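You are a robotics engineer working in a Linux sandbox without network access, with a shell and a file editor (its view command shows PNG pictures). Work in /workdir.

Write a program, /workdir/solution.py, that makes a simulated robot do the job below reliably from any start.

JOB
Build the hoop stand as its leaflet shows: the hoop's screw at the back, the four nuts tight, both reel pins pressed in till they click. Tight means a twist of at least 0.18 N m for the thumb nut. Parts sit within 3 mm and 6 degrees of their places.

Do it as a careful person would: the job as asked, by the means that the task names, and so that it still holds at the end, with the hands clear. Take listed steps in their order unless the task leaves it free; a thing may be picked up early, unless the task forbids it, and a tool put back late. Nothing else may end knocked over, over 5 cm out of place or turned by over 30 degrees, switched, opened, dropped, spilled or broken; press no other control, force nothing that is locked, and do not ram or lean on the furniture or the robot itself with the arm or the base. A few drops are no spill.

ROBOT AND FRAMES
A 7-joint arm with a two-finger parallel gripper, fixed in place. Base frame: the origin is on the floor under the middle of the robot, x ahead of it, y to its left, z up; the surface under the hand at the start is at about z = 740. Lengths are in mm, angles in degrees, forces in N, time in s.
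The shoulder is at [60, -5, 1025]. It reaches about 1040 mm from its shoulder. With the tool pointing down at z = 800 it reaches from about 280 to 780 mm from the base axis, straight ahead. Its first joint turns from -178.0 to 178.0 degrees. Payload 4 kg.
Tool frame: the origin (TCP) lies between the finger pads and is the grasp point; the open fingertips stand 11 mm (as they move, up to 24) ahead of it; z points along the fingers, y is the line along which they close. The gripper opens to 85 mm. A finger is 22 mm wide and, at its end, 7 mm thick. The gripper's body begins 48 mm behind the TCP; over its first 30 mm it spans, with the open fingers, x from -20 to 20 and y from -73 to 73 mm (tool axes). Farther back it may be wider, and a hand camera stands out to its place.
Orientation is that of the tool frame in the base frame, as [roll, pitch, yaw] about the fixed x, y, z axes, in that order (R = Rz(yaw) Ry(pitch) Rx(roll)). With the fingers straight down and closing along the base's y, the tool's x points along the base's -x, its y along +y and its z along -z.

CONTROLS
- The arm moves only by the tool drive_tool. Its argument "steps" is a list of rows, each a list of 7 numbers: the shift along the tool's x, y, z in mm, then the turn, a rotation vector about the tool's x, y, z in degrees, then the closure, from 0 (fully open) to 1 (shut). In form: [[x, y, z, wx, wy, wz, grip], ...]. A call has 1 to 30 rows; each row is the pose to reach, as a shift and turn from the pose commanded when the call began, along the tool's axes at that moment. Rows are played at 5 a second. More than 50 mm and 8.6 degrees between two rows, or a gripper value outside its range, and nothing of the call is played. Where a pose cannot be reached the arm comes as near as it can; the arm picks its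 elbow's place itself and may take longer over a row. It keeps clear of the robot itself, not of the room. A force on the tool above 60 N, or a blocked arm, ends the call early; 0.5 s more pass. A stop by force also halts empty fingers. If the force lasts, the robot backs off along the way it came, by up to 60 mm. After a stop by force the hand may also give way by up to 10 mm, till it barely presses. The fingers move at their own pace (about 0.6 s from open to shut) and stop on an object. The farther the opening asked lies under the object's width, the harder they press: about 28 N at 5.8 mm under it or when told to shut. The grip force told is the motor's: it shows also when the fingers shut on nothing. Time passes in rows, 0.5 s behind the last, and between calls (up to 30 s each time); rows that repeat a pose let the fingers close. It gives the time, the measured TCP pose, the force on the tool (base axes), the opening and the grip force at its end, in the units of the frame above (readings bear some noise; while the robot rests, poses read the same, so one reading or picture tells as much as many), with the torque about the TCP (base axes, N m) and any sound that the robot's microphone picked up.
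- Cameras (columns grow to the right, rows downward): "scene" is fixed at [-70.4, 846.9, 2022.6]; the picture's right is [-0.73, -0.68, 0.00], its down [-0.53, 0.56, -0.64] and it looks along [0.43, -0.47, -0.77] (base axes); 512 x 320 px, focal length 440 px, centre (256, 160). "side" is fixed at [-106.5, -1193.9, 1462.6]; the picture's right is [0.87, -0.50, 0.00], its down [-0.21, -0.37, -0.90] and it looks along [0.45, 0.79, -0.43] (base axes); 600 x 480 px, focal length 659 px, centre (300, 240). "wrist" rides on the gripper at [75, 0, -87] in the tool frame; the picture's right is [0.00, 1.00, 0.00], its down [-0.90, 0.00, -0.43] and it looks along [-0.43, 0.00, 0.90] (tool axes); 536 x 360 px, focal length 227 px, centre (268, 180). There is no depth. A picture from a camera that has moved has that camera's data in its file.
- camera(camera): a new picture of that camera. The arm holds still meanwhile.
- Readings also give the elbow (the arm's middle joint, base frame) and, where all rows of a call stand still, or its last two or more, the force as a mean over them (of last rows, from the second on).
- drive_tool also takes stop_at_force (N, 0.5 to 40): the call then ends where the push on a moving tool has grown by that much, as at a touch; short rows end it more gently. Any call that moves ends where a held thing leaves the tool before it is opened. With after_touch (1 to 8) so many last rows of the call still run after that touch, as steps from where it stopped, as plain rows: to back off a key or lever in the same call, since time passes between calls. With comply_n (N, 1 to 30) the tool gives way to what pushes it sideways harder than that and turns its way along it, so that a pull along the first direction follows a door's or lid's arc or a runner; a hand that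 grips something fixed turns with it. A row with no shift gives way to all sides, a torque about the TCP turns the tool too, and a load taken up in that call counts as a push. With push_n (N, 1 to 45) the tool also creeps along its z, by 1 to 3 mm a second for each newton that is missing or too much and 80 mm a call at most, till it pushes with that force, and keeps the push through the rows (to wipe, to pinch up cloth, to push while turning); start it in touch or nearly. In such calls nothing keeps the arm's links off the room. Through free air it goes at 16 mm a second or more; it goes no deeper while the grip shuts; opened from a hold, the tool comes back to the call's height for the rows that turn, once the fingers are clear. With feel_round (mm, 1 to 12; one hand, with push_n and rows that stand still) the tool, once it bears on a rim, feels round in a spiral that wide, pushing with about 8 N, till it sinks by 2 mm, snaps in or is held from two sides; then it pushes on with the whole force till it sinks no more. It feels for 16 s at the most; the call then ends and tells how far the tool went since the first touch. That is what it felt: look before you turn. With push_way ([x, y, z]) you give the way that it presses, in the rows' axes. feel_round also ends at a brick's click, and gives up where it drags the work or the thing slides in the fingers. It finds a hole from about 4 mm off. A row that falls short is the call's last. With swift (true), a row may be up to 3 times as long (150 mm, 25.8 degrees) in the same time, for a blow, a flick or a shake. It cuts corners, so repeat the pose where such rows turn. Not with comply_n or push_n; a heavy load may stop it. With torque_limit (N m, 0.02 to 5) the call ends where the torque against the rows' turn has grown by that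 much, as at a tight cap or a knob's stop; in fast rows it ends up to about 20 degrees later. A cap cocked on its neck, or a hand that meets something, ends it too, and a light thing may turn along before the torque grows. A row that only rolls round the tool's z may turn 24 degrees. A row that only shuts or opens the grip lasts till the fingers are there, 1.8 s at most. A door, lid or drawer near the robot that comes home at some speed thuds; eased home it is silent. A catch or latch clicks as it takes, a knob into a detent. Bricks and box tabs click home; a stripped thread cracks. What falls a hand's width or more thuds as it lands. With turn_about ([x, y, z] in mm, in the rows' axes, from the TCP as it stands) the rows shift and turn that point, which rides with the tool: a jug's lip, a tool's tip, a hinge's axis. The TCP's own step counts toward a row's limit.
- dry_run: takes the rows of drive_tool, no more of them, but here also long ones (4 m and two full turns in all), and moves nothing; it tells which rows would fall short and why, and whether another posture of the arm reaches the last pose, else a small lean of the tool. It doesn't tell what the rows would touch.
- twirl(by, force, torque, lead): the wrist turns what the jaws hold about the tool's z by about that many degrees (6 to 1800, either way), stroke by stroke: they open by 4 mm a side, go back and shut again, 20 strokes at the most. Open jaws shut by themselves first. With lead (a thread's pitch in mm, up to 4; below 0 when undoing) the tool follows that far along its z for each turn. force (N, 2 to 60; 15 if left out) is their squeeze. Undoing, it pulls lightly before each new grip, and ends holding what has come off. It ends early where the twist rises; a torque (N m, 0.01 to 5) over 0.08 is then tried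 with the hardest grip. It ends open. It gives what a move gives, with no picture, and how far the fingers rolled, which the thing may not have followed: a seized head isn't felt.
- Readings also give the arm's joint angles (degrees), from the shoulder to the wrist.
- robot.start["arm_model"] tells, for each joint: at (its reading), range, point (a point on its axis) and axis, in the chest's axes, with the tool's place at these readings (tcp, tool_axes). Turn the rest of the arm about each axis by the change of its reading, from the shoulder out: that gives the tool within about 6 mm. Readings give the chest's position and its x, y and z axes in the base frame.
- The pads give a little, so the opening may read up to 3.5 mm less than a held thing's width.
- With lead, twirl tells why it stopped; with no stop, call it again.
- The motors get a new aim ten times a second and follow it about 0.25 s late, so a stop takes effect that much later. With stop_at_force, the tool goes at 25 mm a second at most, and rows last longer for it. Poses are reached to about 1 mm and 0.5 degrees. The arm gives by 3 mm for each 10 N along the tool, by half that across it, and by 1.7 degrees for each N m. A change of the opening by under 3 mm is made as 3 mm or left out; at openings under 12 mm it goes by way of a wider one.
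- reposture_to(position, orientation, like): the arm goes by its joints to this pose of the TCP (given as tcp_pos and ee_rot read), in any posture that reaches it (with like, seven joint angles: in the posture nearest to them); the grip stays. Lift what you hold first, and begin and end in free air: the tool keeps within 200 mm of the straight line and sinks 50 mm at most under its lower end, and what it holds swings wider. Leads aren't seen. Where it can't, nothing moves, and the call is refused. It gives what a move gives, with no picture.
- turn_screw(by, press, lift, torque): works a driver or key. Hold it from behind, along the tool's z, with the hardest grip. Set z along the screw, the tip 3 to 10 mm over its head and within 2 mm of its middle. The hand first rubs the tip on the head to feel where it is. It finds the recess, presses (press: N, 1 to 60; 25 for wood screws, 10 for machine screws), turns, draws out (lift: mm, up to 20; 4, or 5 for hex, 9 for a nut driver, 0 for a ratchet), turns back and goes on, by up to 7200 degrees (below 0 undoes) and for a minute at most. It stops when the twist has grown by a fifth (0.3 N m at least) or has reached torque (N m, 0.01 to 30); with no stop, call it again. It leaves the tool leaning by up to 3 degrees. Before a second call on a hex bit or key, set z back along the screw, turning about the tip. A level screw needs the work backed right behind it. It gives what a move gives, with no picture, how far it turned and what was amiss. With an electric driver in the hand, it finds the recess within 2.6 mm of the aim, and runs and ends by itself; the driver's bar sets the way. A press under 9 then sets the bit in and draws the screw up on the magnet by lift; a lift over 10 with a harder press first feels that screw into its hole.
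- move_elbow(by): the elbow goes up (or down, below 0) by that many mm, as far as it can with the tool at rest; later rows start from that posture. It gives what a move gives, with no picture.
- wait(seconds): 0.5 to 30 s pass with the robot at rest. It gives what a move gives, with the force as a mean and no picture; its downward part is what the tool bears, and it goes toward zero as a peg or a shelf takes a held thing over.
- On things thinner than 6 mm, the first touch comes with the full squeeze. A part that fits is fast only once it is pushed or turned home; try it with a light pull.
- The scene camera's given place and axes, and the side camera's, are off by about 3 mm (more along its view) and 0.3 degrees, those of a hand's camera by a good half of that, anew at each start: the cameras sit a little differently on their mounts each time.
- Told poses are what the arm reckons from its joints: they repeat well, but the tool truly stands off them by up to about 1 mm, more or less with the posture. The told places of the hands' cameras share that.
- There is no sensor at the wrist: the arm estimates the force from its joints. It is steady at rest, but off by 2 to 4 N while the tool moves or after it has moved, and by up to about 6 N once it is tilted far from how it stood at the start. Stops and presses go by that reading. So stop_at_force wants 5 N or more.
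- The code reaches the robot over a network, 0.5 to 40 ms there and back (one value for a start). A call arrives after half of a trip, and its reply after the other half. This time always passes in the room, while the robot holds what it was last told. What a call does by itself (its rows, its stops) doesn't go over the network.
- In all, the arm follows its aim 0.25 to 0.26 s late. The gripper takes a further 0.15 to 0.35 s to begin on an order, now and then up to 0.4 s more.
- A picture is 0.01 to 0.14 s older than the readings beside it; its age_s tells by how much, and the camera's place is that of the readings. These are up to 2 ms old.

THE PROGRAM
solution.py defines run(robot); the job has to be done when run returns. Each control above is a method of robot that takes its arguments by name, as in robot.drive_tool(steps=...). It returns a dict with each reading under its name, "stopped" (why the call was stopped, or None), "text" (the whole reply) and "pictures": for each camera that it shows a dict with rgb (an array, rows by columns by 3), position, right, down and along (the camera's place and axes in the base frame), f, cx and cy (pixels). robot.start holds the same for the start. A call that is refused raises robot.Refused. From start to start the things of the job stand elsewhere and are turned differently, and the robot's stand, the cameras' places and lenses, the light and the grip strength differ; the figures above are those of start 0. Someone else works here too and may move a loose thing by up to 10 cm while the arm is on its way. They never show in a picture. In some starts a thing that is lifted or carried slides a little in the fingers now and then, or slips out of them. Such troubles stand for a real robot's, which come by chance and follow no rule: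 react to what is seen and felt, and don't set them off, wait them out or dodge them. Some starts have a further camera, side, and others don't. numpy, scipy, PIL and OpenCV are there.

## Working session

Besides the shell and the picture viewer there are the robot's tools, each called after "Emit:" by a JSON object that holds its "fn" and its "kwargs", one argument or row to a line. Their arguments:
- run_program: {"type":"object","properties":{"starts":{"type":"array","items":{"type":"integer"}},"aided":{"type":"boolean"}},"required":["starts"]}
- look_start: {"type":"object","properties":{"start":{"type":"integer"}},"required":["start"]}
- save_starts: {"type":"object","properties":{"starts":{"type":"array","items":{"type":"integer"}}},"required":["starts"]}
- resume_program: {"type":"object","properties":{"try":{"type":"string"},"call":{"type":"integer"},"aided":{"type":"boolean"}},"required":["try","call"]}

Start 0 reads:
time: 0.0
tcp_pos: [425.2, 175.6, 1067.6]
ee_rot: [-180.0, 0.1, 180.0]
wrist_force: [0.0, 0.0, 0.0]
moment: [0.0, 0.0, 0.0]
grip_width: 85.2
grip_force: 0.1
joint angles: [-4.7, 17.4, -41.1, 86.4, 11.5, 80.4, 143.0]
elbow: [181.1, -17.0, 1428.0]
chest position: [0.1, -0.0, 1024.9]
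chest axes: [[1.0, 0.0, 0.0], [0.0, 1.0, 0.0], [0.0, 0.0, 1.0]]
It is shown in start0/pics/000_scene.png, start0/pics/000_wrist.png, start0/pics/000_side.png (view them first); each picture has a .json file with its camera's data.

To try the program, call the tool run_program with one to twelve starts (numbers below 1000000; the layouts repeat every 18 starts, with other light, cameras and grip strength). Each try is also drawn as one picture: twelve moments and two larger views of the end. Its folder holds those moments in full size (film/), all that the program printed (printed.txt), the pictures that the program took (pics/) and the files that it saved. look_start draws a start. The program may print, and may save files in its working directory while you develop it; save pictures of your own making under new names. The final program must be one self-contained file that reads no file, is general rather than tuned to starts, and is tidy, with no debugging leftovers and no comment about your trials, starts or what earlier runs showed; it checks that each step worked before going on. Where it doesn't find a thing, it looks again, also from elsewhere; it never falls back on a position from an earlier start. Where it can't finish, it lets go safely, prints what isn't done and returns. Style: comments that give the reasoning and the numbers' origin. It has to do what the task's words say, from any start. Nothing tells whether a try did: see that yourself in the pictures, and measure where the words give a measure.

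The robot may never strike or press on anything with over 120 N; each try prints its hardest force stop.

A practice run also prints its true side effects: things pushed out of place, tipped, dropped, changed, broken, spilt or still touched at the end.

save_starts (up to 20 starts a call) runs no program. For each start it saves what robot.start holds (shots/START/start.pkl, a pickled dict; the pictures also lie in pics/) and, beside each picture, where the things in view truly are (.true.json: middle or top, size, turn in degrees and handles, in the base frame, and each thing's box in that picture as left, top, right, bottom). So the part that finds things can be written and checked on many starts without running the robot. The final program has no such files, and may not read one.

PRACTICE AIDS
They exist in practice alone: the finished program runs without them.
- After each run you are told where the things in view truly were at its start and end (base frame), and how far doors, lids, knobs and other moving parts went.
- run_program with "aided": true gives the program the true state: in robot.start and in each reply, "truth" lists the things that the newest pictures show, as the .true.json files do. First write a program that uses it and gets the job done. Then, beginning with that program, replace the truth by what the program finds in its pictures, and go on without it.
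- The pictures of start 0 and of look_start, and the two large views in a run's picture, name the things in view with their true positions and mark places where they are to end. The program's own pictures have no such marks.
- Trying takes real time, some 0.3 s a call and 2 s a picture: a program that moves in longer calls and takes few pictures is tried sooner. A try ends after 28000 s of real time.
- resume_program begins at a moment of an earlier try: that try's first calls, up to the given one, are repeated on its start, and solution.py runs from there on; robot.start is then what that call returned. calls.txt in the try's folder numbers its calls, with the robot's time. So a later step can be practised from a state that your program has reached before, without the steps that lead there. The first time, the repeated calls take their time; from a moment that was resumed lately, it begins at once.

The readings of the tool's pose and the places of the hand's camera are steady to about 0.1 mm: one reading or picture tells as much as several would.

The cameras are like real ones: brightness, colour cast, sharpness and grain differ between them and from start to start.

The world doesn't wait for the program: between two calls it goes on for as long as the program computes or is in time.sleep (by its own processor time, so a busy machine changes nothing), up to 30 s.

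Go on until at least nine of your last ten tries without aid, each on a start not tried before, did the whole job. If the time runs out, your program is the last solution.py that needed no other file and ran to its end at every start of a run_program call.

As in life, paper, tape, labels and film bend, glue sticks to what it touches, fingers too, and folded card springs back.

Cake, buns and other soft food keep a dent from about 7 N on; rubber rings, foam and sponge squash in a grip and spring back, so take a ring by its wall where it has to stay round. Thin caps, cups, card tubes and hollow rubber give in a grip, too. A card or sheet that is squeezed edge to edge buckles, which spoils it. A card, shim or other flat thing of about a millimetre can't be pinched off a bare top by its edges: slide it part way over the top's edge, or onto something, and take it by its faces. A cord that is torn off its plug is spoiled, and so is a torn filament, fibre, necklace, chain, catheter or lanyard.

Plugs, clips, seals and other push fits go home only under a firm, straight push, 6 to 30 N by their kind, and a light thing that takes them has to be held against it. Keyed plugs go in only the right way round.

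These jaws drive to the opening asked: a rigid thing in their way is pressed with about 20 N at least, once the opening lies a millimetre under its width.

```bash
cd /workdir; ls -laR . | head -50; cat start0/pics/*.json; nproc; free -g; python3 -c "import numpy, scipy, cv2, PIL; print(numpy.__version__, scipy.__version__, cv2.__version__, PIL.__version__)"
```

```text
.:
total 16
drwxr-xr-x  4 agent agent 4096 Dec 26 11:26 .
drwxr-xr-x 22 root  root  4096 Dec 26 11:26 ..
drwxr-xr-x  2 agent agent 4096 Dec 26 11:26 pics
drwxr-xr-x  3 agent agent 4096 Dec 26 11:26 start0

./pics:
total 8
drwxr-xr-x 2 agent agent 4096 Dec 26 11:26 .
drwxr-xr-x 4 agent agent 4096 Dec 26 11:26 ..

./start0:
total 12
drwxr-xr-x 3 agent agent 4096 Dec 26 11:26 .
drwxr-xr-x 4 agent agent 4096 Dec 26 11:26 ..
drwxr-xr-x 2 agent agent 4096 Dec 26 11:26 pics

./start0/pics:
total 940
drwxr-xr-x 2 agent agent   4096 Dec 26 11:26 .
drwxr-xr-x 3 agent agent   4096 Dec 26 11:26 ..
-rw-r--r-- 1 agent agent    196 Jan  1  1970 000_scene.json
-rw-r--r-- 1 agent agent 254013 Jan  1  1970 000_scene.png
-rw-r--r-- 1 agent agent    199 Jan  1  1970 000_side.json
-rw-r--r-- 1 agent agent 412704 Jan  1  1970 000_side.png
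-rw-r--r-- 1 agent agent    193 Jan  1  1970 000_wrist.json
-rw-r--r-- 1 agent agent 267833 Jan  1  1970 000_wrist.png
{"position": [-70.4, 846.9, 2022.6], "right": [-0.7314, -0.682, 0.0], "down": [-0.5254, 0.5634, -0.6376], "along": [0.4348, -0.4663, -0.7704], "f": 439.6, "cx": 256.0, "cy": 160.0, "age_s": 0.067}{"position": [-106.5, -1193.9, 1462.6], "right": [0.8688, -0.4952, 0.0], "down": [-0.2116, -0.3712, -0.9041], "along": [0.4477, 0.7855, -0.4273], "f": 659.4, "cx": 300.0, "cy": 240.0, "age_s": 0.099}{"position": [350.2, 175.7, 1154.9], "right": [0.0006, 1.0, 0.0008], "down": [0.9013, -0.0009, 0.4333], "along": [0.4333, 0.0005, -0.9013], "f": 227.3, "cx": 268.0, "cy": 180.0, "age_s": 0.035}2
               total        used        free      shared  buff/cache   available
Mem:               3           0           3           0           0           3
Swap:              0           0           0
2.3.5 1.16.1 4.12.0 12.3.0
```

View /workdir/start0/pics/000_scene.png

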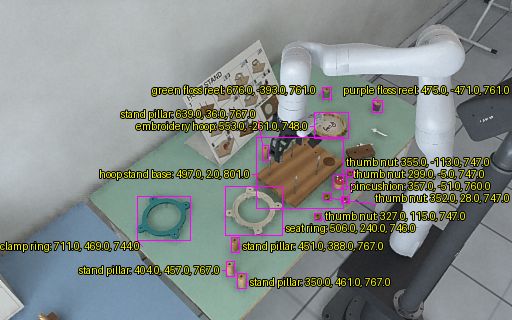

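View /workdir/start0/pics/000_wrist.png

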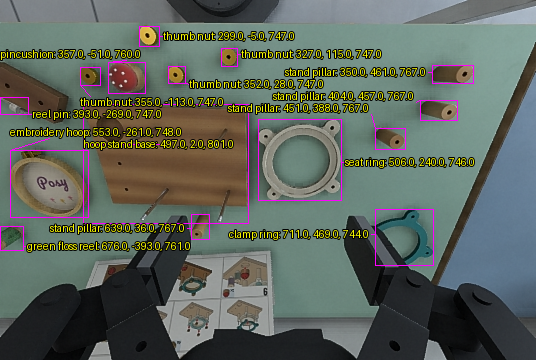

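View /workdir/start0/pics/000_side.png

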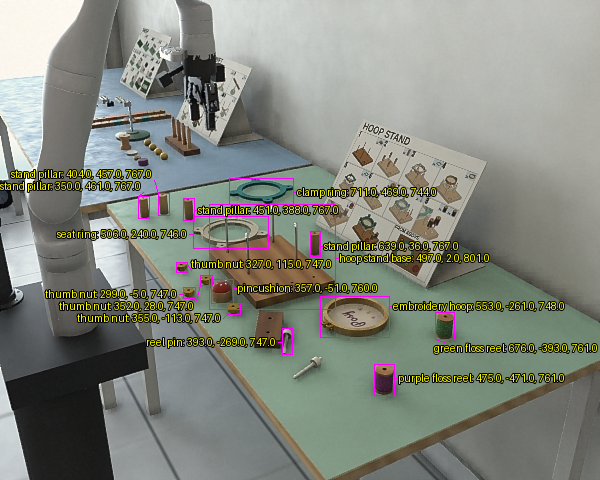

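Emit:
{"fn": "save_starts", "kwargs": {
  "starts": [0,1,2,3,4,5,6,7,8,9,10,11,12,13,14,15,16,17]
}}

```text
shots/0: start.pkl, pics/000_scene.true.json, pics/000_wrist.true.json, pics/000_side.true.json
shots/1: start.pkl, pics/000_scene.true.json, pics/000_wrist.true.json, pics/000_side.true.json
shots/2: start.pkl, pics/000_scene.true.json, pics/000_wrist.true.json, pics/000_side.true.json
shots/3: start.pkl, pics/000_scene.true.json, pics/000_wrist.true.json, pics/000_side.true.json
shots/4: start.pkl, pics/000_scene.true.json, pics/000_wrist.true.json, pics/000_side.true.json
shots/5: start.pkl, pics/000_scene.true.json, pics/000_wrist.true.json, pics/000_side.true.json
shots/6: start.pkl, pics/000_scene.true.json, pics/000_wrist.true.json, pics/000_side.true.json
shots/7: start.pkl, pics/000_scene.true.json, pics/000_wrist.true.json, pics/000_side.true.json
shots/8: start.pkl, pics/000_scene.true.json, pics/000_wrist.true.json, pics/000_side.true.json
shots/9: start.pkl, pics/000_scene.true.json, pics/000_wrist.true.json, pics/000_side.true.json
shots/10: start.pkl, pics/000_scene.true.json, pics/000_wrist.true.json, pics/000_side.true.json
shots/11: start.pkl, pics/000_scene.true.json, pics/000_wrist.true.json, pics/000_side.true.json
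shots/12: start.pkl, pics/000_scene.true.json, pics/000_wrist.true.json, pics/000_side.true.json
shots/13: start.pkl, pics/000_scene.true.json, pics/000_wrist.true.json, pics/000_side.true.json
shots/14: start.pkl, pics/000_scene.true.json, pics/000_wrist.true.json, pics/000_side.true.json
shots/15: start.pkl, pics/000_scene.true.json, pics/000_wrist.true.json, pics/000_side.true.json
shots/16: start.pkl, pics/000_scene.true.json, pics/000_wrist.true.json, pics/000_side.true.json
shots/17: start.pkl, pics/000_scene.true.json, pics/000_wrist.true.json, pics/000_side.true.json
```

```bash
cd /workdir; ls -R shots/0; cat shots/0/pics/*.true.json; python3 -c "
import pickle
s=pickle.load(open('shots/0/start.pkl','rb'))
for k,v in s.items():
    if k=='pictures':
        for c,p in v.items(): print(c,{a:(b if a!='rgb' else b.shape) for a,b in p.items()})
    else: print(k,v)
"
```

```text
shots/0:
pics
start.pkl

shots/0/pics:
000_scene.json
000_scene.png
000_scene.true.json
000_side.json
000_side.png
000_side.true.json
000_wrist.json
000_wrist.png
000_wrist.true.json
{"time_s": 0.0, "things": [{"name": "hoop stand base", "centre": [497.0, 2.0, 801.0], "size": [270.0, 190.0, 123.0], "yaw": -91.0, "tilt": 0, "foot_top_z": [740.0, 863.0], "box": [256, 137, 343, 208]}, {"name": "seat ring", "centre": [506.0, 240.0, 746.0], "size": [149.0, 149.0, 13.0], "yaw": -82.0, "tilt": 0, "foot_top_z": [740.0, 753.0], "box": [225, 186, 282, 235]}, {"name": "embroidery hoop", "centre": [553.0, -261.0, 748.0], "size": [132.0, 144.0, 16.0], "yaw": 97.0, "tilt": 0, "foot_top_z": [740.0, 756.0], "box": [314, 112, 348, 138]}, {"name": "clamp ring", "centre": [711.0, 469.0, 744.0], "size": [149.0, 149.0, 9.0], "yaw": -149.0, "tilt": 0, "foot_top_z": [740.0, 749.0], "box": [137, 196, 190, 240]},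 {"name": "stand pillar", "centre": [350.0, 461.0, 767.0], "size": [24.0, 24.0, 55.0], "yaw": 88.0, "tilt": 0, "foot_top_z": [740.0, 795.0], "box": [237, 273, 246, 288]}, {"name": "stand pillar", "centre": [451.0, 388.0, 767.0], "size": [24.0, 24.0, 55.0], "yaw": 150.0, "tilt": 0, "foot_top_z": [740.0, 795.0], "box": [231, 237, 239, 252]}, {"name": "stand pillar", "centre": [404.0, 457.0, 767.0], "size": [24.0, 24.0, 55.0], "yaw": -7.0, "tilt": 0, "foot_top_z": [740.0, 795.0], "box": [226, 261, 234, 276]}, {"name": "stand pillar", "centre": [639.0, 36.0, 767.0], "size": [24.0, 24.0, 55.0], "yaw": 117.0, "tilt": 0, "foot_top_z": [740.0, 795.0], "box": [262, 145, 268, 160]}, {"name": "purple floss reel", "centre": [475.0, -471.0, 761.0], "size": [32.0, 32.0, 42.0], "yaw": -172.0, "tilt": 0, "foot_top_z": [740.0, 782.0], "box": [372, 100, 382, 112]}, {"name": "green floss reel", "centre": [676.0, -393.0, 761.0], "size": [32.0, 32.0, 42.0], "yaw": -113.0, "tilt": 0, "foot_top_z": [740.0, 782.0], "box": [322, 87, 331, 99]}, {"name": "pincushion", "centre": [357.0, -51.0, 760.0], "size": [44.0, 44.0, 40.0], "yaw": 6.0, "tilt": 0, "foot_top_z": [740.0, 780.0], "box": [333, 175, 346, 189]}, {"name": "thumb nut", "centre": [327.0, 115.0, 747.0], "size": [25.0, 25.0, 14.0], "yaw": -51.0, "tilt": 0, "foot_top_z": [740.0, 754.0], "box": [314, 213, 321, 220]}, {"name": "thumb nut", "centre": [352.0, 28.0, 747.0], "size": [25.0, 25.0, 14.0], "yaw": -67.0, "tilt": 0, "foot_top_z": [740.0, 754.0], "box": [323, 193, 331, 200]}, {"name": "thumb nut", "centre": [299.0, -5.0, 747.0], "size": [25.0, 25.0, 14.0], "yaw": -108.0, "tilt": 0, "foot_top_z": [740.0, 754.0], "box": [341, 196, 349, 203]}, {"name": "thumb nut", "centre": [355.0, -113.0, 747.0], "size": [25.0, 25.0, 14.0], "yaw": -94.0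, "tilt": 0, "foot_top_z": [740.0, 754.0], "box": [346, 170, 353, 176]}, {"name": "reel pin", "centre": [393.0, -269.0, 747.0], "size": [18.0, 18.0, 70.0], "yaw": 170.0, "tilt": 97, "foot_top_z": [732.0, 762.0]}]}{"time_s": 0.0, "things": [{"name": "hoop stand base", "centre": [497.0, 2.0, 801.0], "size": [270.0, 190.0, 123.0], "yaw": -91.0, "tilt": 0, "foot_top_z": [740.0, 863.0], "box": [209, 204, 335, 309]}, {"name": "seat ring", "centre": [506.0, 240.0, 746.0], "size": [149.0, 149.0, 13.0], "yaw": -82.0, "tilt": 0, "foot_top_z": [740.0, 753.0], "box": [193, 216, 268, 248]}, {"name": "embroidery hoop", "centre": [553.0, -261.0, 748.0], "size": [132.0, 144.0, 16.0], "yaw": 97.0, "tilt": 0, "foot_top_z": [740.0, 756.0], "box": [320, 296, 389, 337]}, {"name": "clamp ring", "centre": [711.0, 469.0, 744.0], "size": [149.0, 149.0, 9.0], "yaw": -149.0, "tilt": 0, "foot_top_z": [740.0, 749.0], "box": [229, 178, 293, 204]}, {"name": "stand pillar", "centre": [350.0, 461.0, 767.0], "size": [24.0, 24.0, 55.0], "yaw": 88.0, "tilt": 0, "foot_top_z": [740.0, 795.0], "box": [138, 196, 149, 218]}, {"name": "stand pillar", "centre": [451.0, 388.0, 767.0], "size": [24.0, 24.0, 55.0], "yaw": 150.0, "tilt": 0, "foot_top_z": [740.0, 795.0], "box": [183, 198, 194, 220]}, {"name": "stand pillar", "centre": [404.0, 457.0, 767.0], "size": [24.0, 24.0, 55.0], "yaw": -7.0, "tilt": 0, "foot_top_z": [740.0, 795.0], "box": [158, 193, 169, 215]}, {"name": "stand pillar", "centre": [639.0, 36.0, 767.0], "size": [24.0, 24.0, 55.0], "yaw": 117.0, "tilt": 0, "foot_top_z": [740.0, 795.0], "box": [310, 231, 320, 256]}, {"name": "purple floss reel", "centre": [475.0, -471.0, 761.0], "size": [32.0, 32.0, 42.0], "yaw": -172.0, "tilt": 0, "foot_top_z": [740.0, 782.0], "box": [374, 364, 394, 395]}, {"name": "green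 floss reel", "centre": [676.0, -393.0, 761.0], "size": [32.0, 32.0, 42.0], "yaw": -113.0, "tilt": 0, "foot_top_z": [740.0, 782.0], "box": [435, 312, 454, 339]}, {"name": "pincushion", "centre": [357.0, -51.0, 760.0], "size": [44.0, 44.0, 40.0], "yaw": 6.0, "tilt": 0, "foot_top_z": [740.0, 780.0], "box": [211, 279, 233, 303]}, {"name": "thumb nut", "centre": [327.0, 115.0, 747.0], "size": [25.0, 25.0, 14.0], "yaw": -51.0, "tilt": 0, "foot_top_z": [740.0, 754.0], "box": [176, 262, 187, 272]}, {"name": "thumb nut", "centre": [352.0, 28.0, 747.0], "size": [25.0, 25.0, 14.0], "yaw": -67.0, "tilt": 0, "foot_top_z": [740.0, 754.0], "box": [200, 275, 212, 285]}, {"name": "thumb nut", "centre": [299.0, -5.0, 747.0], "size": [25.0, 25.0, 14.0], "yaw": -108.0, "tilt": 0, "foot_top_z": [740.0, 754.0], "box": [183, 287, 195, 298]}, {"name": "thumb nut", "centre": [355.0, -113.0, 747.0], "size": [25.0, 25.0, 14.0], "yaw": -94.0, "tilt": 0, "foot_top_z": [740.0, 754.0], "box": [227, 303, 240, 314]}, {"name": "reel pin", "centre": [393.0, -269.0, 747.0], "size": [18.0, 18.0, 70.0], "yaw": 170.0, "tilt": 97, "foot_top_z": [732.0, 762.0], "box": [282, 328, 292, 354]}]}{"time_s": 0.0, "things": [{"name": "hoop stand base", "centre": [497.0, 2.0, 801.0], "size": [270.0, 190.0, 123.0], "yaw": -91.0, "tilt": 0, "foot_top_z": [740.0, 863.0], "box": [83, 104, 248, 223]}, {"name": "seat ring", "centre": [506.0, 240.0, 746.0], "size": [149.0, 149.0, 13.0], "yaw": -82.0, "tilt": 0, "foot_top_z": [740.0, 753.0], "box": [258, 119, 341, 200]}, {"name": "embroidery hoop", "centre": [553.0, -261.0, 748.0], "size": [132.0, 144.0, 16.0], "yaw": 97.0, "tilt": 0, "foot_top_z": [740.0, 756.0], "box": [10, 150, 88, 217]}, {"name": "clamp ring", "centre": [711.0, 469.0, 744.0], "size": [149.0, 149.0, 9.0], "yaw":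 -149.0, "tilt": 0, "foot_top_z": [740.0, 749.0], "box": [375, 209, 433, 265]}, {"name": "stand pillar", "centre": [350.0, 461.0, 767.0], "size": [24.0, 24.0, 55.0], "yaw": 88.0, "tilt": 0, "foot_top_z": [740.0, 795.0], "box": [432, 65, 473, 83]}, {"name": "stand pillar", "centre": [451.0, 388.0, 767.0], "size": [24.0, 24.0, 55.0], "yaw": 150.0, "tilt": 0, "foot_top_z": [740.0, 795.0], "box": [375, 128, 405, 149]}, {"name": "stand pillar", "centre": [404.0, 457.0, 767.0], "size": [24.0, 24.0, 55.0], "yaw": -7.0, "tilt": 0, "foot_top_z": [740.0, 795.0], "box": [420, 100, 457, 120]}, {"name": "stand pillar", "centre": [639.0, 36.0, 767.0], "size": [24.0, 24.0, 55.0], "yaw": 117.0, "tilt": 0, "foot_top_z": [740.0, 795.0], "box": [191, 214, 209, 239]}, {"name": "purple floss reel", "centre": [475.0, -471.0, 761.0], "size": [32.0, 32.0, 42.0], "yaw": -172.0, "tilt": 0, "foot_top_z": [740.0, 782.0]}, {"name": "green floss reel", "centre": [676.0, -393.0, 761.0], "size": [32.0, 32.0, 42.0], "yaw": -113.0, "tilt": 0, "foot_top_z": [740.0, 782.0], "box": [0, 226, 23, 250]}, {"name": "pincushion", "centre": [357.0, -51.0, 760.0], "size": [44.0, 44.0, 40.0], "yaw": 6.0, "tilt": 0, "foot_top_z": [740.0, 780.0], "box": [108, 62, 145, 93]}, {"name": "thumb nut", "centre": [327.0, 115.0, 747.0], "size": [25.0, 25.0, 14.0], "yaw": -51.0, "tilt": 0, "foot_top_z": [740.0, 754.0], "box": [221, 48, 237, 66]}, {"name": "thumb nut", "centre": [352.0, 28.0, 747.0], "size": [25.0, 25.0, 14.0], "yaw": -67.0, "tilt": 0, "foot_top_z": [740.0, 754.0], "box": [168, 66, 185, 83]}, {"name": "thumb nut", "centre": [299.0, -5.0, 747.0], "size": [25.0, 25.0, 14.0], "yaw": -108.0, "tilt": 0, "foot_top_z": [740.0, 754.0], "box": [139, 26, 159, 46]}, {"name": "thumb nut", "centre": [355.0, -113.0, 747.0], "size":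 [25.0, 25.0, 14.0], "yaw": -94.0, "tilt": 0, "foot_top_z": [740.0, 754.0], "box": [80, 67, 100, 85]}, {"name": "reel pin", "centre": [393.0, -269.0, 747.0], "size": [18.0, 18.0, 70.0], "yaw": 170.0, "tilt": 97, "foot_top_z": [732.0, 762.0], "box": [0, 97, 28, 114]}]}stopped None
text time: 0.0
tcp_pos: [425.2, 175.6, 1067.6]
ee_rot: [-180.0, 0.1, 180.0]
wrist_force: [0.0, 0.0, 0.0]
moment: [0.0, 0.0, 0.0]
grip_width: 85.2
grip_force: 0.1
joint angles: [-4.7, 17.4, -41.1, 86.4, 11.5, 80.4, 143.0]
elbow: [181.1, -17.0, 1428.0]
chest position: [0.1, -0.0, 1024.9]
chest axes: [[1.0, 0.0, 0.0], [0.0, 1.0, 0.0], [0.0, 0.0, 1.0]]
time 0.0
tcp_pos [425.2, 175.6, 1067.6]
ee_rot [-180.0, 0.1, 180.0]
wrist_force [0.0, 0.0, 0.0]
moment [0.0, 0.0, 0.0]
grip_width 85.2
grip_force 0.1
joint angles [-4.7, 17.4, -41.1, 86.4, 11.5, 80.4, 143.0]
elbow [181.1, -17.0, 1428.0]
chest position [0.1, -0.0, 1024.9]
chest axes [[1.0, 0.0, 0.0], [0.0, 1.0, 0.0], [0.0, 0.0, 1.0]]
scene {'position': array([ -70.4,  846.9, 2022.6]), 'right': array([-0.7314, -0.682 ,  0.    ]), 'down': array([-0.5254,  0.5634, -0.6376]), 'along': array([ 0.4348, -0.4663, -0.7704]), 'f': 439.6, 'cx': 256.0, 'cy': 160.0, 'age_s': 0.067, 'rgb': (320, 512, 3)}
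wrist {'position': array([ 350.2,  175.7, 1154.9]), 'right': array([6.e-04, 1.e+00, 8.e-04]), 'down': array([ 9.013e-01, -9.000e-04,  4.333e-01]), 'along': array([ 4.333e-01,  5.000e-04, -9.013e-01]), 'f': 227.3, 'cx': 268.0, 'cy': 180.0, 'age_s': 0.035, 'rgb': (360, 536, 3)}
side {'position': array([ -106.5, -1193.9,  1462.6]), 'right': array([ 0.8688, -0.4952,  0.    ]), 'down': array([-0.2116, -0.3712, -0.9041]), 'along': array([ 0.4477,  0.7855, -0.4273]), 'f': 659.4, 'cx': 300.0, 'cy': 240.0, 'age_s': 0.099, 'rgb': (480, 600, 3)}
arm_model {'at': [-4.68, 17.4, -41.11, 86.38, 11.55, 80.42, 143.0], 'range': [[-175.0, 175.0], [-126.0, 126.0], [-175.0, 175.0], [2.0, 145.0], [-175.0, 175.0], [-117.0, 117.0], [-175.0, 175.0]], 'point': [[60.0, 0.0, -128.4], [59.6, -5.4, 0.0], [121.7, -16.8, 200.8], [180.8, -16.9, 402.8], [341.4, 112.0, 369.7], [424.7, 175.1, 352.3], [424.9, 175.3, 184.8]], 'axis': [[0.0, 0.0, 1.0], [0.0816, 0.9967, 0.0], [-0.298, 0.0244, -0.9543], [-0.5638, 0.8022, 0.1966], [-0.7875, -0.5939, 0.1646], [-0.6022, 0.7983, -0.0008], [-0.002, -0.0004, 1.0]], 'slides': [False, False, False, False, False, False, False], 'tcp': [425.2, 175.4, 42.8], 'tool_axes': [[-1.0, -0.0005, -0.002], [-0.0005, 1.0, 0.0004], [0.002, 0.0004, -1.0]]}
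```

```bash
cd /workdir; cat > tools_common.py <<'E'
import pickle, json, numpy as np, cv2, glob, os
def load(s):
    return pickle.load(open(f'/workdir/shots/{s}/start.pkl','rb'))
def truth(s):
    seen={}
    out=[]
    for f in sorted(glob.glob(f'/workdir/shots/{s}/pics/*.true.json')):
        for t in json.load(open(f))['things']:
            k=(t['name'],tuple(t['centre']))
            if k not in seen:
                seen[k]=1; out.append(t)
    return out
def save(path,rgb,scale=1):
    if scale!=1: rgb=cv2.resize(rgb,None,fx=scale,fy=scale,interpolation=cv2.INTER_CUBIC)
    cv2.imwrite(path,np.ascontiguousarray(rgb[...,::-1]) if rgb.ndim==3 else rgb)
E
mkdir -p v; python3 -c "
from tools_common import *
for s in range(18):
    st=load(s)
    print('==',s,st['tcp_pos'],st['ee_rot'],st['chest position'],[k for k in ('scene','wrist','side') if k in st], st['wrist']['f'], st['wrist']['rgb'].shape, st['scene']['position'], st['joint angles'])
    for t in truth(s): print('   ',t['name'],t['centre'],t['size'],t['yaw'],t['tilt'])
" | head -150
python3 -c "
from tools_common import *
st=load(0)
save('v/a.png',st['side']['rgb'][100:310,310:510],5)
save('v/b.png',st['wrist']['rgb'],3)
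"
```

```text
Traceback (most recent call last):
  File "<string>", line 5, in <module>
    print('==',s,st['tcp_pos'],st['ee_rot'],st['chest position'],[k for k in ('scene','wrist','side') if k in st], st['wrist']['f'], st['wrist']['rgb'].shape, st['scene']['position'], st['joint angles'])
                                                                                                                   ~~^^^^^^^^^
KeyError: 'wrist'
Traceback (most recent call last):
  File "<string>", line 4, in <module>
    save('v/a.png',st['side']['rgb'][100:310,310:510],5)
                   ~~^^^^^^^^
KeyError: 'side'
```

View /workdir/v/a.png

```text
The path /workdir/v/a.png does not exist. Please provide a valid path.
```

View /workdir/v/b.png

```text
The path /workdir/v/b.png does not exist. Please provide a valid path.
```

```bash
cd /workdir; python3 -c "
from tools_common import *
for s in range(18):
    st=load(s);P=st['pictures']
    print('==',s,st['tcp_pos'],st['ee_rot'],st['chest position'],list(P), P['wrist']['f'], P['wrist']['rgb'].shape, P['scene']['position'], st['joint angles'])
    print('   ','; '.join('%s %s %s %s'%(t['name'],[int(c) for c in t['centre']],int(t['yaw']),t['tilt']) for t in truth(s)))
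" 
python3 -c "
from tools_common import *
st=load(0)['pictures']
save('v/a.png',st['side']['rgb'][100:310,310:510],5)
save('v/b.png',st['wrist']['rgb'],3)
"
```

```text
== 0 [425.2, 175.6, 1067.6] [-180.0, 0.1, 180.0] [0.1, -0.0, 1024.9] ['scene', 'wrist', 'side'] 227.3 (360, 536, 3) [ -70.4  846.9 2022.6] [-4.7, 17.4, -41.1, 86.4, 11.5, 80.4, 143.0]
    hoop stand base [497, 2, 801] -91 0; seat ring [506, 240, 746] -82 0; embroidery hoop [553, -261, 748] 97 0; clamp ring [711, 469, 744] -149 0; stand pillar [350, 461, 767] 88 0; stand pillar [451, 388, 767] 150 0; stand pillar [404, 457, 767] -7 0; stand pillar [639, 36, 767] 117 0; purple floss reel [475, -471, 761] -172 0; green floss reel [676, -393, 761] -113 0; pincushion [357, -51, 760] 6 0; thumb nut [327, 115, 747] -51 0; thumb nut [352, 28, 747] -67 0; thumb nut [299, -5, 747] -108 0; thumb nut [355, -113, 747] -94 0; reel pin [393, -269, 747] 170 97
== 1 [454.9, 103.0, 1077.0] [-180.0, 0.0, 179.9] [-0.1, -0.1, 1024.7] ['scene', 'wrist', 'side'] 227.3 (360, 536, 3) [-109.  -977.4 1731.7] [-6.2, 15.5, -27.6, 84.6, 7.2, 81.7, 158.3]
    hoop stand base [580, 3, 801] -88 0; seat ring [455, 255, 746] -90 0; embroidery hoop [651, -261, 748] -9 0; clamp ring [664, 421, 744] -21 0; stand pillar [445, 467, 767] 108 0; stand pillar [570, 211, 767] -128 0; stand pillar [563, 274, 767] 109 0; stand pillar [436, 381, 767] 60 0; purple floss reel [494, -404, 761] -40 0; green floss reel [673, -475, 761] -174 0; pincushion [401, -402, 760] -142 0; thumb nut [389, 105, 747] -52 0; thumb nut [437, 50, 747] -57 0; thumb nut [382, -66, 747] 157 0; thumb nut [452, -217, 747] -179 0; reel pin [452, -174, 747] -74 97
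== 2 [459.7, -2.0, 1026.3] [180.0, 0.0, 180.0] [0.1, -0.0, 1025.0] ['scene', 'wrist', 'side'] 227.3 (360, 536, 3) [-347.6  476.3 1471.1] [-44.8, 26.5, -65.9, 92.7, 24.7, 77.0, 155.4]
    hoop stand base [519, 374, 801] -48 0; seat ring [243, 463, 746] 34 0; embroidery hoop [757, 254, 748] 37 0; clamp ring [401, 646, 744] 143 0; stand pillar [267, 706, 767] 92 0; stand pillar [209, 728, 767] -174 0; stand pillar [153, 705, 767] -158 0; stand pillar [198, 601, 767] -20 0; purple floss reel [696, -64, 761] -147 0; green floss reel [734, 105, 761] -12 0; pincushion [640, 0, 760] -93 0; thumb nut [322, 292, 747] -83 0; thumb nut [410, 233, 747] 23 0; thumb nut [387, 186, 747] -21 0; thumb nut [462, 169, 747] 42 0; reel pin [569, 185, 747] -155 97
== 3 [325.4, -312.6, 1083.7] [-179.9, 0.0, 180.0] [0.1, 0.0, 1024.8] ['scene', 'wrist', 'side'] 227.3 (360, 536, 3) [ 337.1  772.4 1398.1] [-48.6, 13.5, 1.5, 84.0, -0.3, 82.5, -129.8]
    hoop stand base [515, -100, 801] -90 0; seat ring [414, 144, 746] -168 0; embroidery hoop [580, -392, 748] 0 0; clamp ring [606, 147, 744] 94 0; stand pillar [769, 282, 767] -93 0; stand pillar [461, 329, 767] 177 0; stand pillar [598, 394, 767] -40 0; stand pillar [680, -118, 767] -126 0; purple floss reel [400, -502, 761] 1 0; green floss reel [645, -527, 761] 177 0; pincushion [578, -559, 760] 101 0; thumb nut [324, -26, 747] -132 0; thumb nut [377, -193, 747] -77 0; thumb nut [301, -116, 747] 148 0; thumb nut [338, -246, 747] -130 0; reel pin [325, -340, 747] 147 97
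== 4 [482.7, -250.0, 1003.5] [-180.0, 0.0, 180.0] [-0.0, 0.1, 1025.0] ['scene', 'wrist', 'side'] 227.3 (360, 536, 3) [-168.8  792.8 1795.6] [-13.5, 27.8, 27.8, 80.3, -13.1, 75.1, -138.1]
    hoop stand base [508, -43, 801] -89 0; seat ring [344, 209, 746] -85 0; embroidery hoop [545, -304, 748] -15 0; clamp ring [534, 190, 744] -88 0; stand pillar [694, 318, 767] 48 0; stand pillar [417, 438, 767] 111 0; stand pillar [694, 378, 767] -83 0; stand pillar [442, 344, 767] 13 0; purple floss reel [299, -402, 761] -90 0; green floss reel [594, -516, 761] -101 0; pincushion [381, -413, 760] -141 0; thumb nut [352, 85, 747] -97 0; thumb nut [366, -37, 747] -13 0; thumb nut [301, -99, 747] 154 0; thumb nut [315, -173, 747] -26 0; reel pin [401, -259, 785] -86 0
== 5 [451.8, -84.3, 1038.5] [180.0, 0.0, 179.9] [0.0, 0.1, 1024.9] ['scene', 'wrist', 'side'] 227.3 (360, 536, 3) [  55.9 1045.4 1440.4] [15.1, 14.7, 35.6, 93.3, -8.8, 74.9, -158.2]
    hoop stand base [465, 250, 801] -90 0; seat ring [343, 524, 746] -102 0; embroidery hoop [526, 7, 748] 178 0; clamp ring [659, 572, 744] 82 0; stand pillar [533, 436, 767] 78 0; stand pillar [504, 489, 767] 96 0; stand pillar [481, 425, 767] 115 0; stand pillar [626, 398, 767] 97 0; purple floss reel [461, -149, 761] -114 0; green floss reel [656, -128, 761] -145 0; pincushion [294, -20, 760] 19 0; thumb nut [290, 360, 747] -163 0; thumb nut [307, 307, 747] 164 0; thumb nut [320, 216, 747] 84 0; thumb nut [319, 118, 747] -51 0; reel pin [392, 88, 747] 67 97
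== 6 [370.9, -357.7, 1029.0] [-179.9, 0.0, -180.0] [-0.2, 0.1, 1024.8] ['scene', 'wrist', 'side'] 227.3 (360, 536, 3) [ 139.9  760.8 1373.7] [-38.6, 23.6, 16.1, 80.3, -6.4, 77.0, -125.1]
    hoop stand base [565, -50, 801] -90 0; seat ring [472, 197, 746] -89 0; embroidery hoop [637, -294, 748] -20 0; clamp ring [643, 211, 744] 4 0; stand pillar [583, 330, 767] -85 0; stand pillar [465, 350, 767] 131 0; stand pillar [797, 352, 767] -39 0; stand pillar [573, 466, 767] 91 0; purple floss reel [513, -435, 761] 111 0; green floss reel [638, -445, 761] 27 0; pincushion [394, -334, 760] -17 0; thumb nut [433, 25, 747] 13 0; thumb nut [438, 77, 747] 171 0; thumb nut [375, -26, 747] -163 0; thumb nut [376, -120, 747] 44 0; reel pin [439, -219, 747] -151 97
== 7 [435.2, -247.7, 1052.6] [180.0, 0.0, -179.9] [-0.2, 0.1, 1024.9] ['scene', 'wrist', 'side'] 227.3 (360, 536, 3) [ 257.9  891.  1404.3] [-16.0, 20.2, 25.7, 82.0, -8.8, 79.8, -138.1]
    hoop stand base [565, 19, 801] -83 0; seat ring [451, 280, 746] -91 0; embroidery hoop [669, -242, 748] -178 0; clamp ring [655, 268, 744] -98 0; stand pillar [577, 458, 767] -22 0; stand pillar [654, 504, 767] -119 0; stand pillar [387, 406, 767] -130 0; stand pillar [718, 143, 767] 62 0; purple floss reel [441, -399, 761] 89 0; green floss reel [696, -352, 761] 17 0; pincushion [525, -371, 760] -101 0; thumb nut [401, 137, 747] 15 0; thumb nut [345, 15, 747] -149 0; thumb nut [413, -41, 747] 4 0; thumb nut [378, -168, 747] -119 0; reel pin [493, -174, 747] 133 97
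== 8 [492.4, -228.0, 1009.5] [-180.0, -0.1, 179.8] [0.1, -0.2, 1024.9] ['scene', 'wrist', 'side'] 227.3 (360, 536, 3) [  54.   790.8 1550.9] [-3.7, 29.2, 39.7, 80.1, -18.6, 77.3, -136.3]
    hoop stand base [557, 140, 801] -97 0; seat ring [441, 380, 746] -89 0; embroidery hoop [661, -160, 748] 87 0; clamp ring [619, 391, 744] -94 0; stand pillar [569, 510, 767] -67 0; stand pillar [416, 511, 767] 15 0; stand pillar [673, 502, 767] 178 0; stand pillar [702, 584, 767] -5 0; purple floss reel [473, -211, 761] -81 0; green floss reel [584, -363, 761] 66 0; pincushion [482, -278, 760] -45 0; thumb nut [405, 241, 747] -152 0; thumb nut [415, 162, 747] -83 0; thumb nut [370, 102, 747] -120 0; thumb nut [394, -37, 747] -155 0; reel pin [519, -46, 747] -119 97
== 9 [481.0, 147.8, 1013.8] [-179.9, -0.1, 180.0] [0.0, -0.1, 1024.8] ['scene', 'wrist', 'side'] 227.3 (360, 536, 3) [-204.4  764.4 1934.3] [-7.7, 25.8, -41.0, 86.2, 17.3, 74.6, 145.0]
    hoop stand base [554, 112, 801] -89 0; seat ring [448, 368, 746] -167 0; embroidery hoop [635, -194, 748] 10 0; clamp ring [632, 341, 744] -92 0; stand pillar [558, 606, 767] -144 0; stand pillar [674, 454, 767] -66 0; stand pillar [383, 531, 767] -142 0; stand pillar [619, 496, 767] 59 0; purple floss reel [487, -408, 761] -119 0; green floss reel [675, -393, 761] 5 0; pincushion [392, -6, 760] 84 0; thumb nut [378, 190, 747] -139 0; thumb nut [364, 240, 747] -61 0; thumb nut [342, 128, 747] -145 0; thumb nut [390, 64, 747] -19 0; reel pin [397, -141, 747] 81 97
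== 10 [370.1, -273.3, 1087.7] [-180.0, -0.1, 180.0] [0.0, 0.1, 1024.7] ['scene', 'wrist', 'side'] 227.3 (360, 536, 3) [  87.   681.8 1528.1] [-32.3, 13.8, 12.2, 83.0, -2.8, 83.6, -135.5]
    hoop stand base [540, 11, 801] -97 0; seat ring [377, 292, 746] -92 0; embroidery hoop [573, -275, 748] -25 0; clamp ring [585, 255, 744] -90 0; stand pillar [693, 289, 767] 78 0; stand pillar [512, 386, 767] -114 0; stand pillar [726, 383, 767] 135 0; stand pillar [453, 440, 767] 42 0; purple floss reel [474, -450, 761] -78 0; green floss reel [688, -426, 761] 49 0; pincushion [429, -298, 760] 28 0; thumb nut [357, 179, 747] 25 0; thumb nut [369, 99, 747] 6 0; thumb nut [330, -62, 747] 39 0; thumb nut [325, 17, 747] -6 0; reel pin [314, -118, 747] -134 97
== 11 [297.4, 406.6, 983.0] [-180.0, 0.0, -180.0] [0.1, -0.2, 1024.9] ['scene', 'wrist', 'side'] 227.3 (360, 536, 3) [ 536.2 -298.5 1754.1] [59.3, 25.0, -0.4, 86.2, 0.2, 68.8, 120.3]
    hoop stand base [435, 364, 801] -45 0; seat ring [161, 448, 746] 56 0; embroidery hoop [704, 249, 748] 36 0; clamp ring [323, 774, 744] 137 0; stand pillar [97, 604, 767] 153 0; stand pillar [292, 563, 767] 29 0; stand pillar [32, 582, 767] -111 0; stand pillar [172, 613, 767] -97 0; purple floss reel [734, 31, 761] -74 0; green floss reel [651, 68, 761] 55 0; pincushion [617, -14, 760] -56 0; thumb nut [287, 306, 747] -63 0; thumb nut [371, 219, 747] 152 0; thumb nut [314, 254, 747] -58 0; thumb nut [430, 127, 747] 12 0; reel pin [492, 167, 747] -170 97
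== 12 [352.7, 344.0, 1039.5] [179.9, 0.1, 179.9] [-0.0, 0.1, 1024.8] ['scene', 'wrist', 'side'] 227.3 (360, 536, 3) [-101.5 -673.8 1816.6] [50.4, 20.1, 1.4, 83.0, -0.5, 76.8, 130.9]
    hoop stand base [565, 150, 801] -90 0; seat ring [445, 395, 746] -85 0; embroidery hoop [642, -95, 748] 130 0; clamp ring [644, 411, 744] -22 0; stand pillar [499, 607, 767] 150 0; stand pillar [611, 650, 767] -138 0; stand pillar [501, 547, 767] 176 0; stand pillar [847, 560, 767] 18 0; purple floss reel [610, -229, 761] -80 0; green floss reel [684, -260, 761] 81 0; pincushion [505, -300, 760] -81 0; thumb nut [420, 150, 747] -139 0; thumb nut [368, 116, 747] -20 0; thumb nut [423, 39, 747] -92 0; thumb nut [346, -88, 747] -9 0; reel pin [497, -53, 785] -91 0
== 13 [447.8, 140.0, 989.7] [179.9, 0.2, 180.0] [0.0, -0.0, 1024.8] ['scene', 'wrist', 'side'] 227.3 (360, 536, 3) [ 168.5 -613.2 1580. ] [-14.7, 24.4, -49.0, 95.6, 19.6, 68.8, 141.0]
    hoop stand base [582, 73, 801] -172 0; seat ring [453, 372, 746] -86 0; embroidery hoop [622, -167, 748] 6 0; clamp ring [645, 365, 744] -70 0; stand pillar [544, 498, 767] 61 0; stand pillar [421, 240, 767] -176 0; stand pillar [392, 507, 767] -88 0; stand pillar [777, 415, 767] 115 0; purple floss reel [439, -335, 761] -172 0; green floss reel [673, -393, 761] -139 0; pincushion [449, -218, 760] -93 0; thumb nut [477, 223, 747] -170 0; thumb nut [370, 154, 747] -90 0; thumb nut [386, 62, 747] 148 0; thumb nut [385, -19, 747] -84 0; reel pin [494, -71, 747] -121 97
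== 14 [129.2, 415.4, 993.7] [179.9, 0.0, 180.0] [0.0, 0.1, 1024.8] ['scene', 'wrist', 'side'] 227.3 (360, 536, 3) [ 743.8 -363.2 1719.6] [80.1, 18.1, -0.4, 94.6, 0.2, 67.2, 99.5]
    hoop stand base [500, 316, 801] -39 0; seat ring [268, 473, 746] -21 0; embroidery hoop [738, 174, 748] 30 0; clamp ring [364, 774, 744] 145 0; stand pillar [88, 579, 767] 39 0; stand pillar [336, 598, 767] 153 0; stand pillar [442, 514, 767] 53 0; stand pillar [141, 544, 767] 132 0; purple floss reel [741, -71, 761] -52 0; green floss reel [844, 87, 761] 111 0; pincushion [582, -21, 760] 63 0; thumb nut [305, 302, 747] -172 0; thumb nut [353, 249, 747] 146 0; thumb nut [374, 200, 747] -101 0; thumb nut [475, 61, 747] 151 0; reel pin [527, 84, 747] -170 97
== 15 [537.6, -78.1, 1004.0] [-180.0, 0.0, -180.0] [0.0, -0.1, 1024.7] ['scene', 'wrist', 'side'] 227.3 (360, 536, 3) [ 392.9 1014.2 1422.6] [15.5, 28.8, 40.3, 82.0, -18.7, 76.0, -154.2]
    hoop stand base [604, 165, 801] -82 0; seat ring [459, 443, 746] -4 0; embroidery hoop [689, -121, 748] -5 0; clamp ring [659, 420, 744] -93 0; stand pillar [653, 622, 767] -7 0; stand pillar [448, 568, 767] -98 0; stand pillar [558, 602, 767] 159 0; stand pillar [384, 567, 767] 68 0; purple floss reel [555, -230, 761] 6 0; green floss reel [708, -289, 761] -24 0; pincushion [391, -74, 760] 6 0; thumb nut [381, 297, 747] -18 0; thumb nut [374, 167, 747] -34 0; thumb nut [433, 182, 747] 29 0; thumb nut [390, 7, 747] -86 0; reel pin [492, -30, 747] 116 97
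== 16 [374.8, 266.6, 1007.3] [-180.0, 0.0, 180.0] [0.1, 0.1, 1024.7] ['scene', 'wrist', 'side'] 227.3 (360, 536, 3) [ 190.9 -795.  1422.3] [30.5, 17.0, -12.7, 94.1, 3.9, 69.3, 135.9]
    hoop stand base [594, -35, 801] -89 0; seat ring [465, 237, 746] -82 0; embroidery hoop [702, -314, 748] -19 0; clamp ring [673, 237, 744] 179 0; stand pillar [588, 405, 767] 30 0; stand pillar [414, 357, 767] -172 0; stand pillar [489, 394, 767] 146 0; stand pillar [684, 364, 767] 101 0; purple floss reel [560, -432, 761] 22 0; green floss reel [661, -484, 761] 174 0; pincushion [419, -376, 760] -14 0; thumb nut [406, 88, 747] -131 0; thumb nut [422, -113, 747] -43 0; thumb nut [422, -33, 747] 131 0; thumb nut [385, -246, 747] 91 0; reel pin [456, -209, 747] 132 97
== 17 [209.5, 409.4, 1086.1] [-180.0, 0.0, 180.0] [-0.0, 0.1, 1025.0] ['scene', 'wrist', 'side'] 227.3 (360, 536, 3) [ 748.8 -102.7 1676.2] [69.8, 17.0, 0.1, 78.8, -0.1, 84.2, 110.3]
    hoop stand base [414, 417, 801] -44 0; seat ring [175, 582, 746] -46 0; embroidery hoop [684, 329, 748] -46 0; clamp ring [352, 756, 744] -34 0; stand pillar [187, 768, 767] -96 0; stand pillar [2, 623, 767] 99 0; stand pillar [19, 565, 767] -22 0; stand pillar [519, 550, 767] 137 0; purple floss reel [788, 242, 761] 170 0; green floss reel [751, 192, 761] -23 0; pincushion [629, 149, 760] 43 0; thumb nut [225, 411, 747] 66 0; thumb nut [328, 278, 747] -99 0; thumb nut [377, 234, 747] -40 0; thumb nut [418, 179, 747] -81 0; reel pin [493, 239, 747] 154 97
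```

View /workdir/v/a.png

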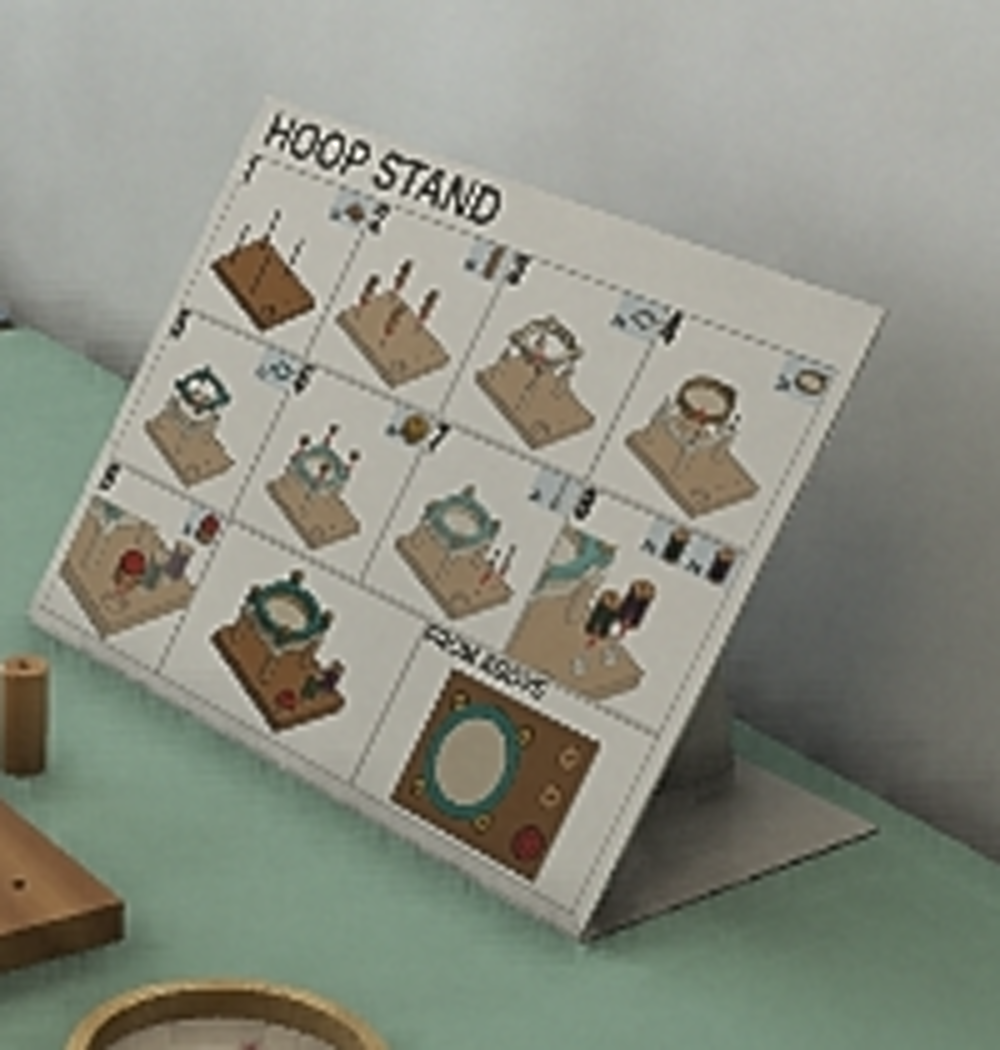

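View /workdir/v/b.png

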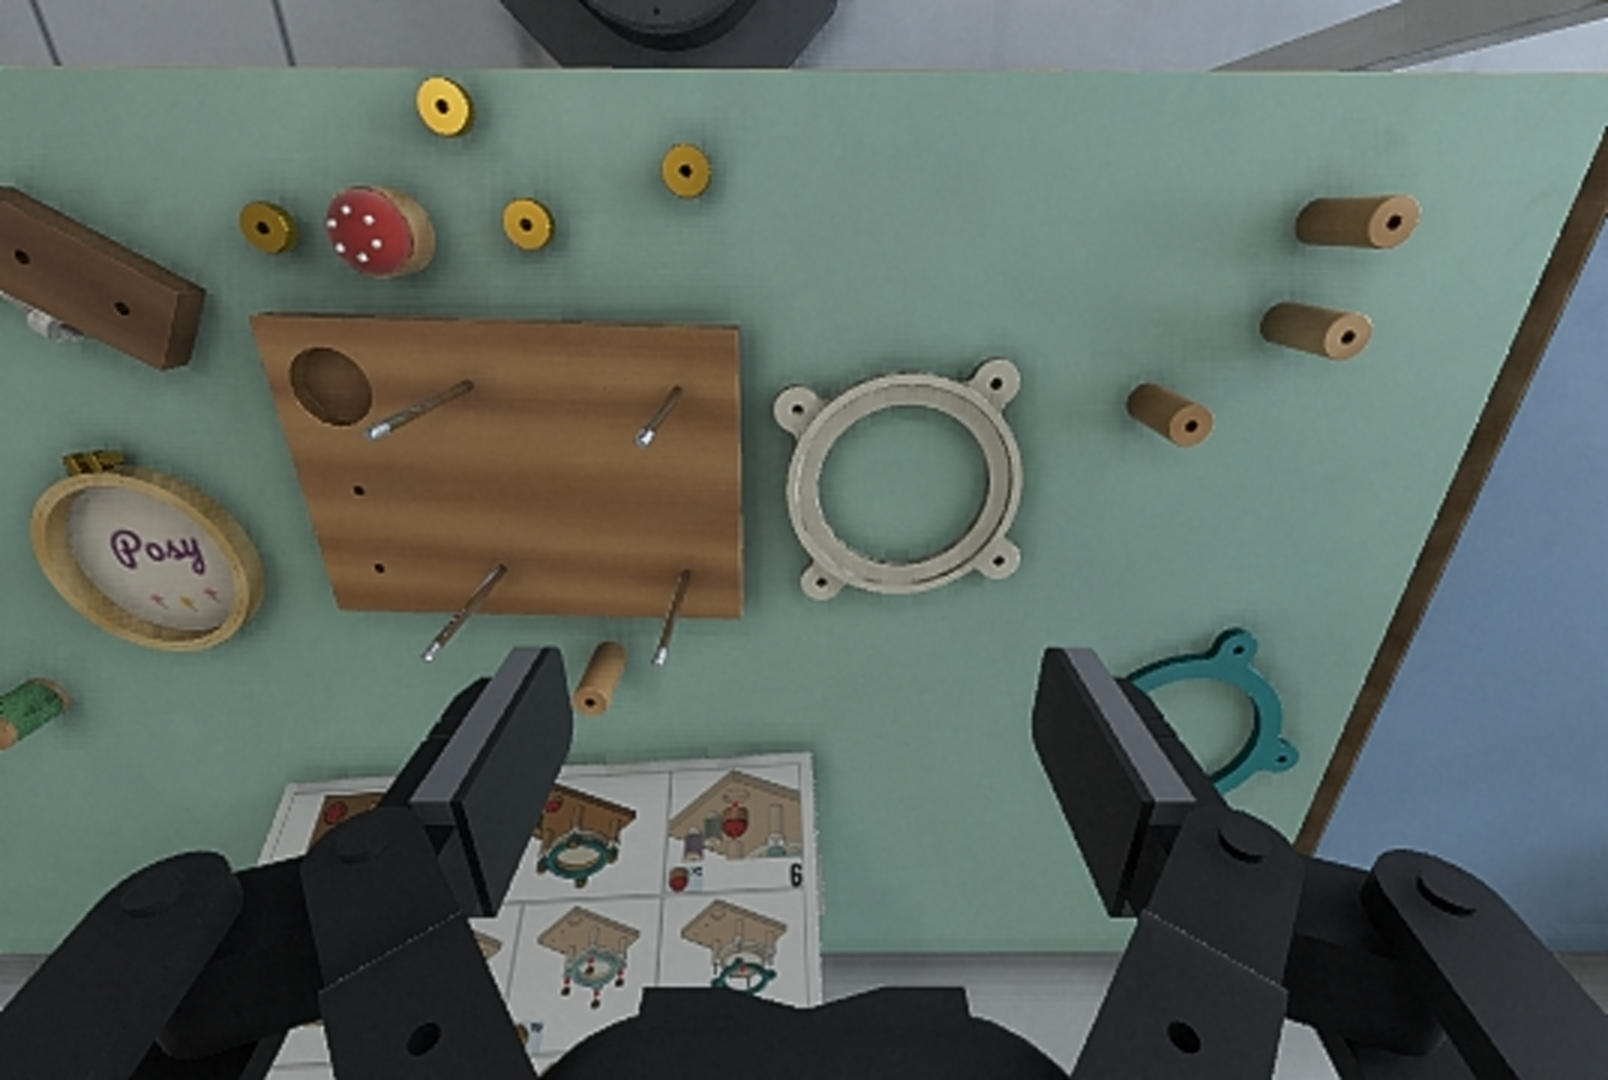

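```bash
cd /workdir; python3 -c "
from tools_common import *
for cam,n,sc in (('side',6,1),('wrist',9,1),('scene',9,1)):
  for k in range(0,18,n):
    ims=[load(s)['pictures'][cam]['rgb'].copy() for s in range(k,k+n)]
    for i,im in enumerate(ims): cv2.putText(im,str(k+i),(5,25),0,0.9,(255,0,0),2)
    m=np.vstack([np.hstack(ims[i:i+3]) for i in range(0,n,3)])
    save(f'v/m_{cam}{k}.png',m)
"; ls v
```

```text
a.png
b.png
m_scene0.png
m_scene9.png
m_side0.png
m_side12.png
m_side6.png
m_wrist0.png
m_wrist9.png
```

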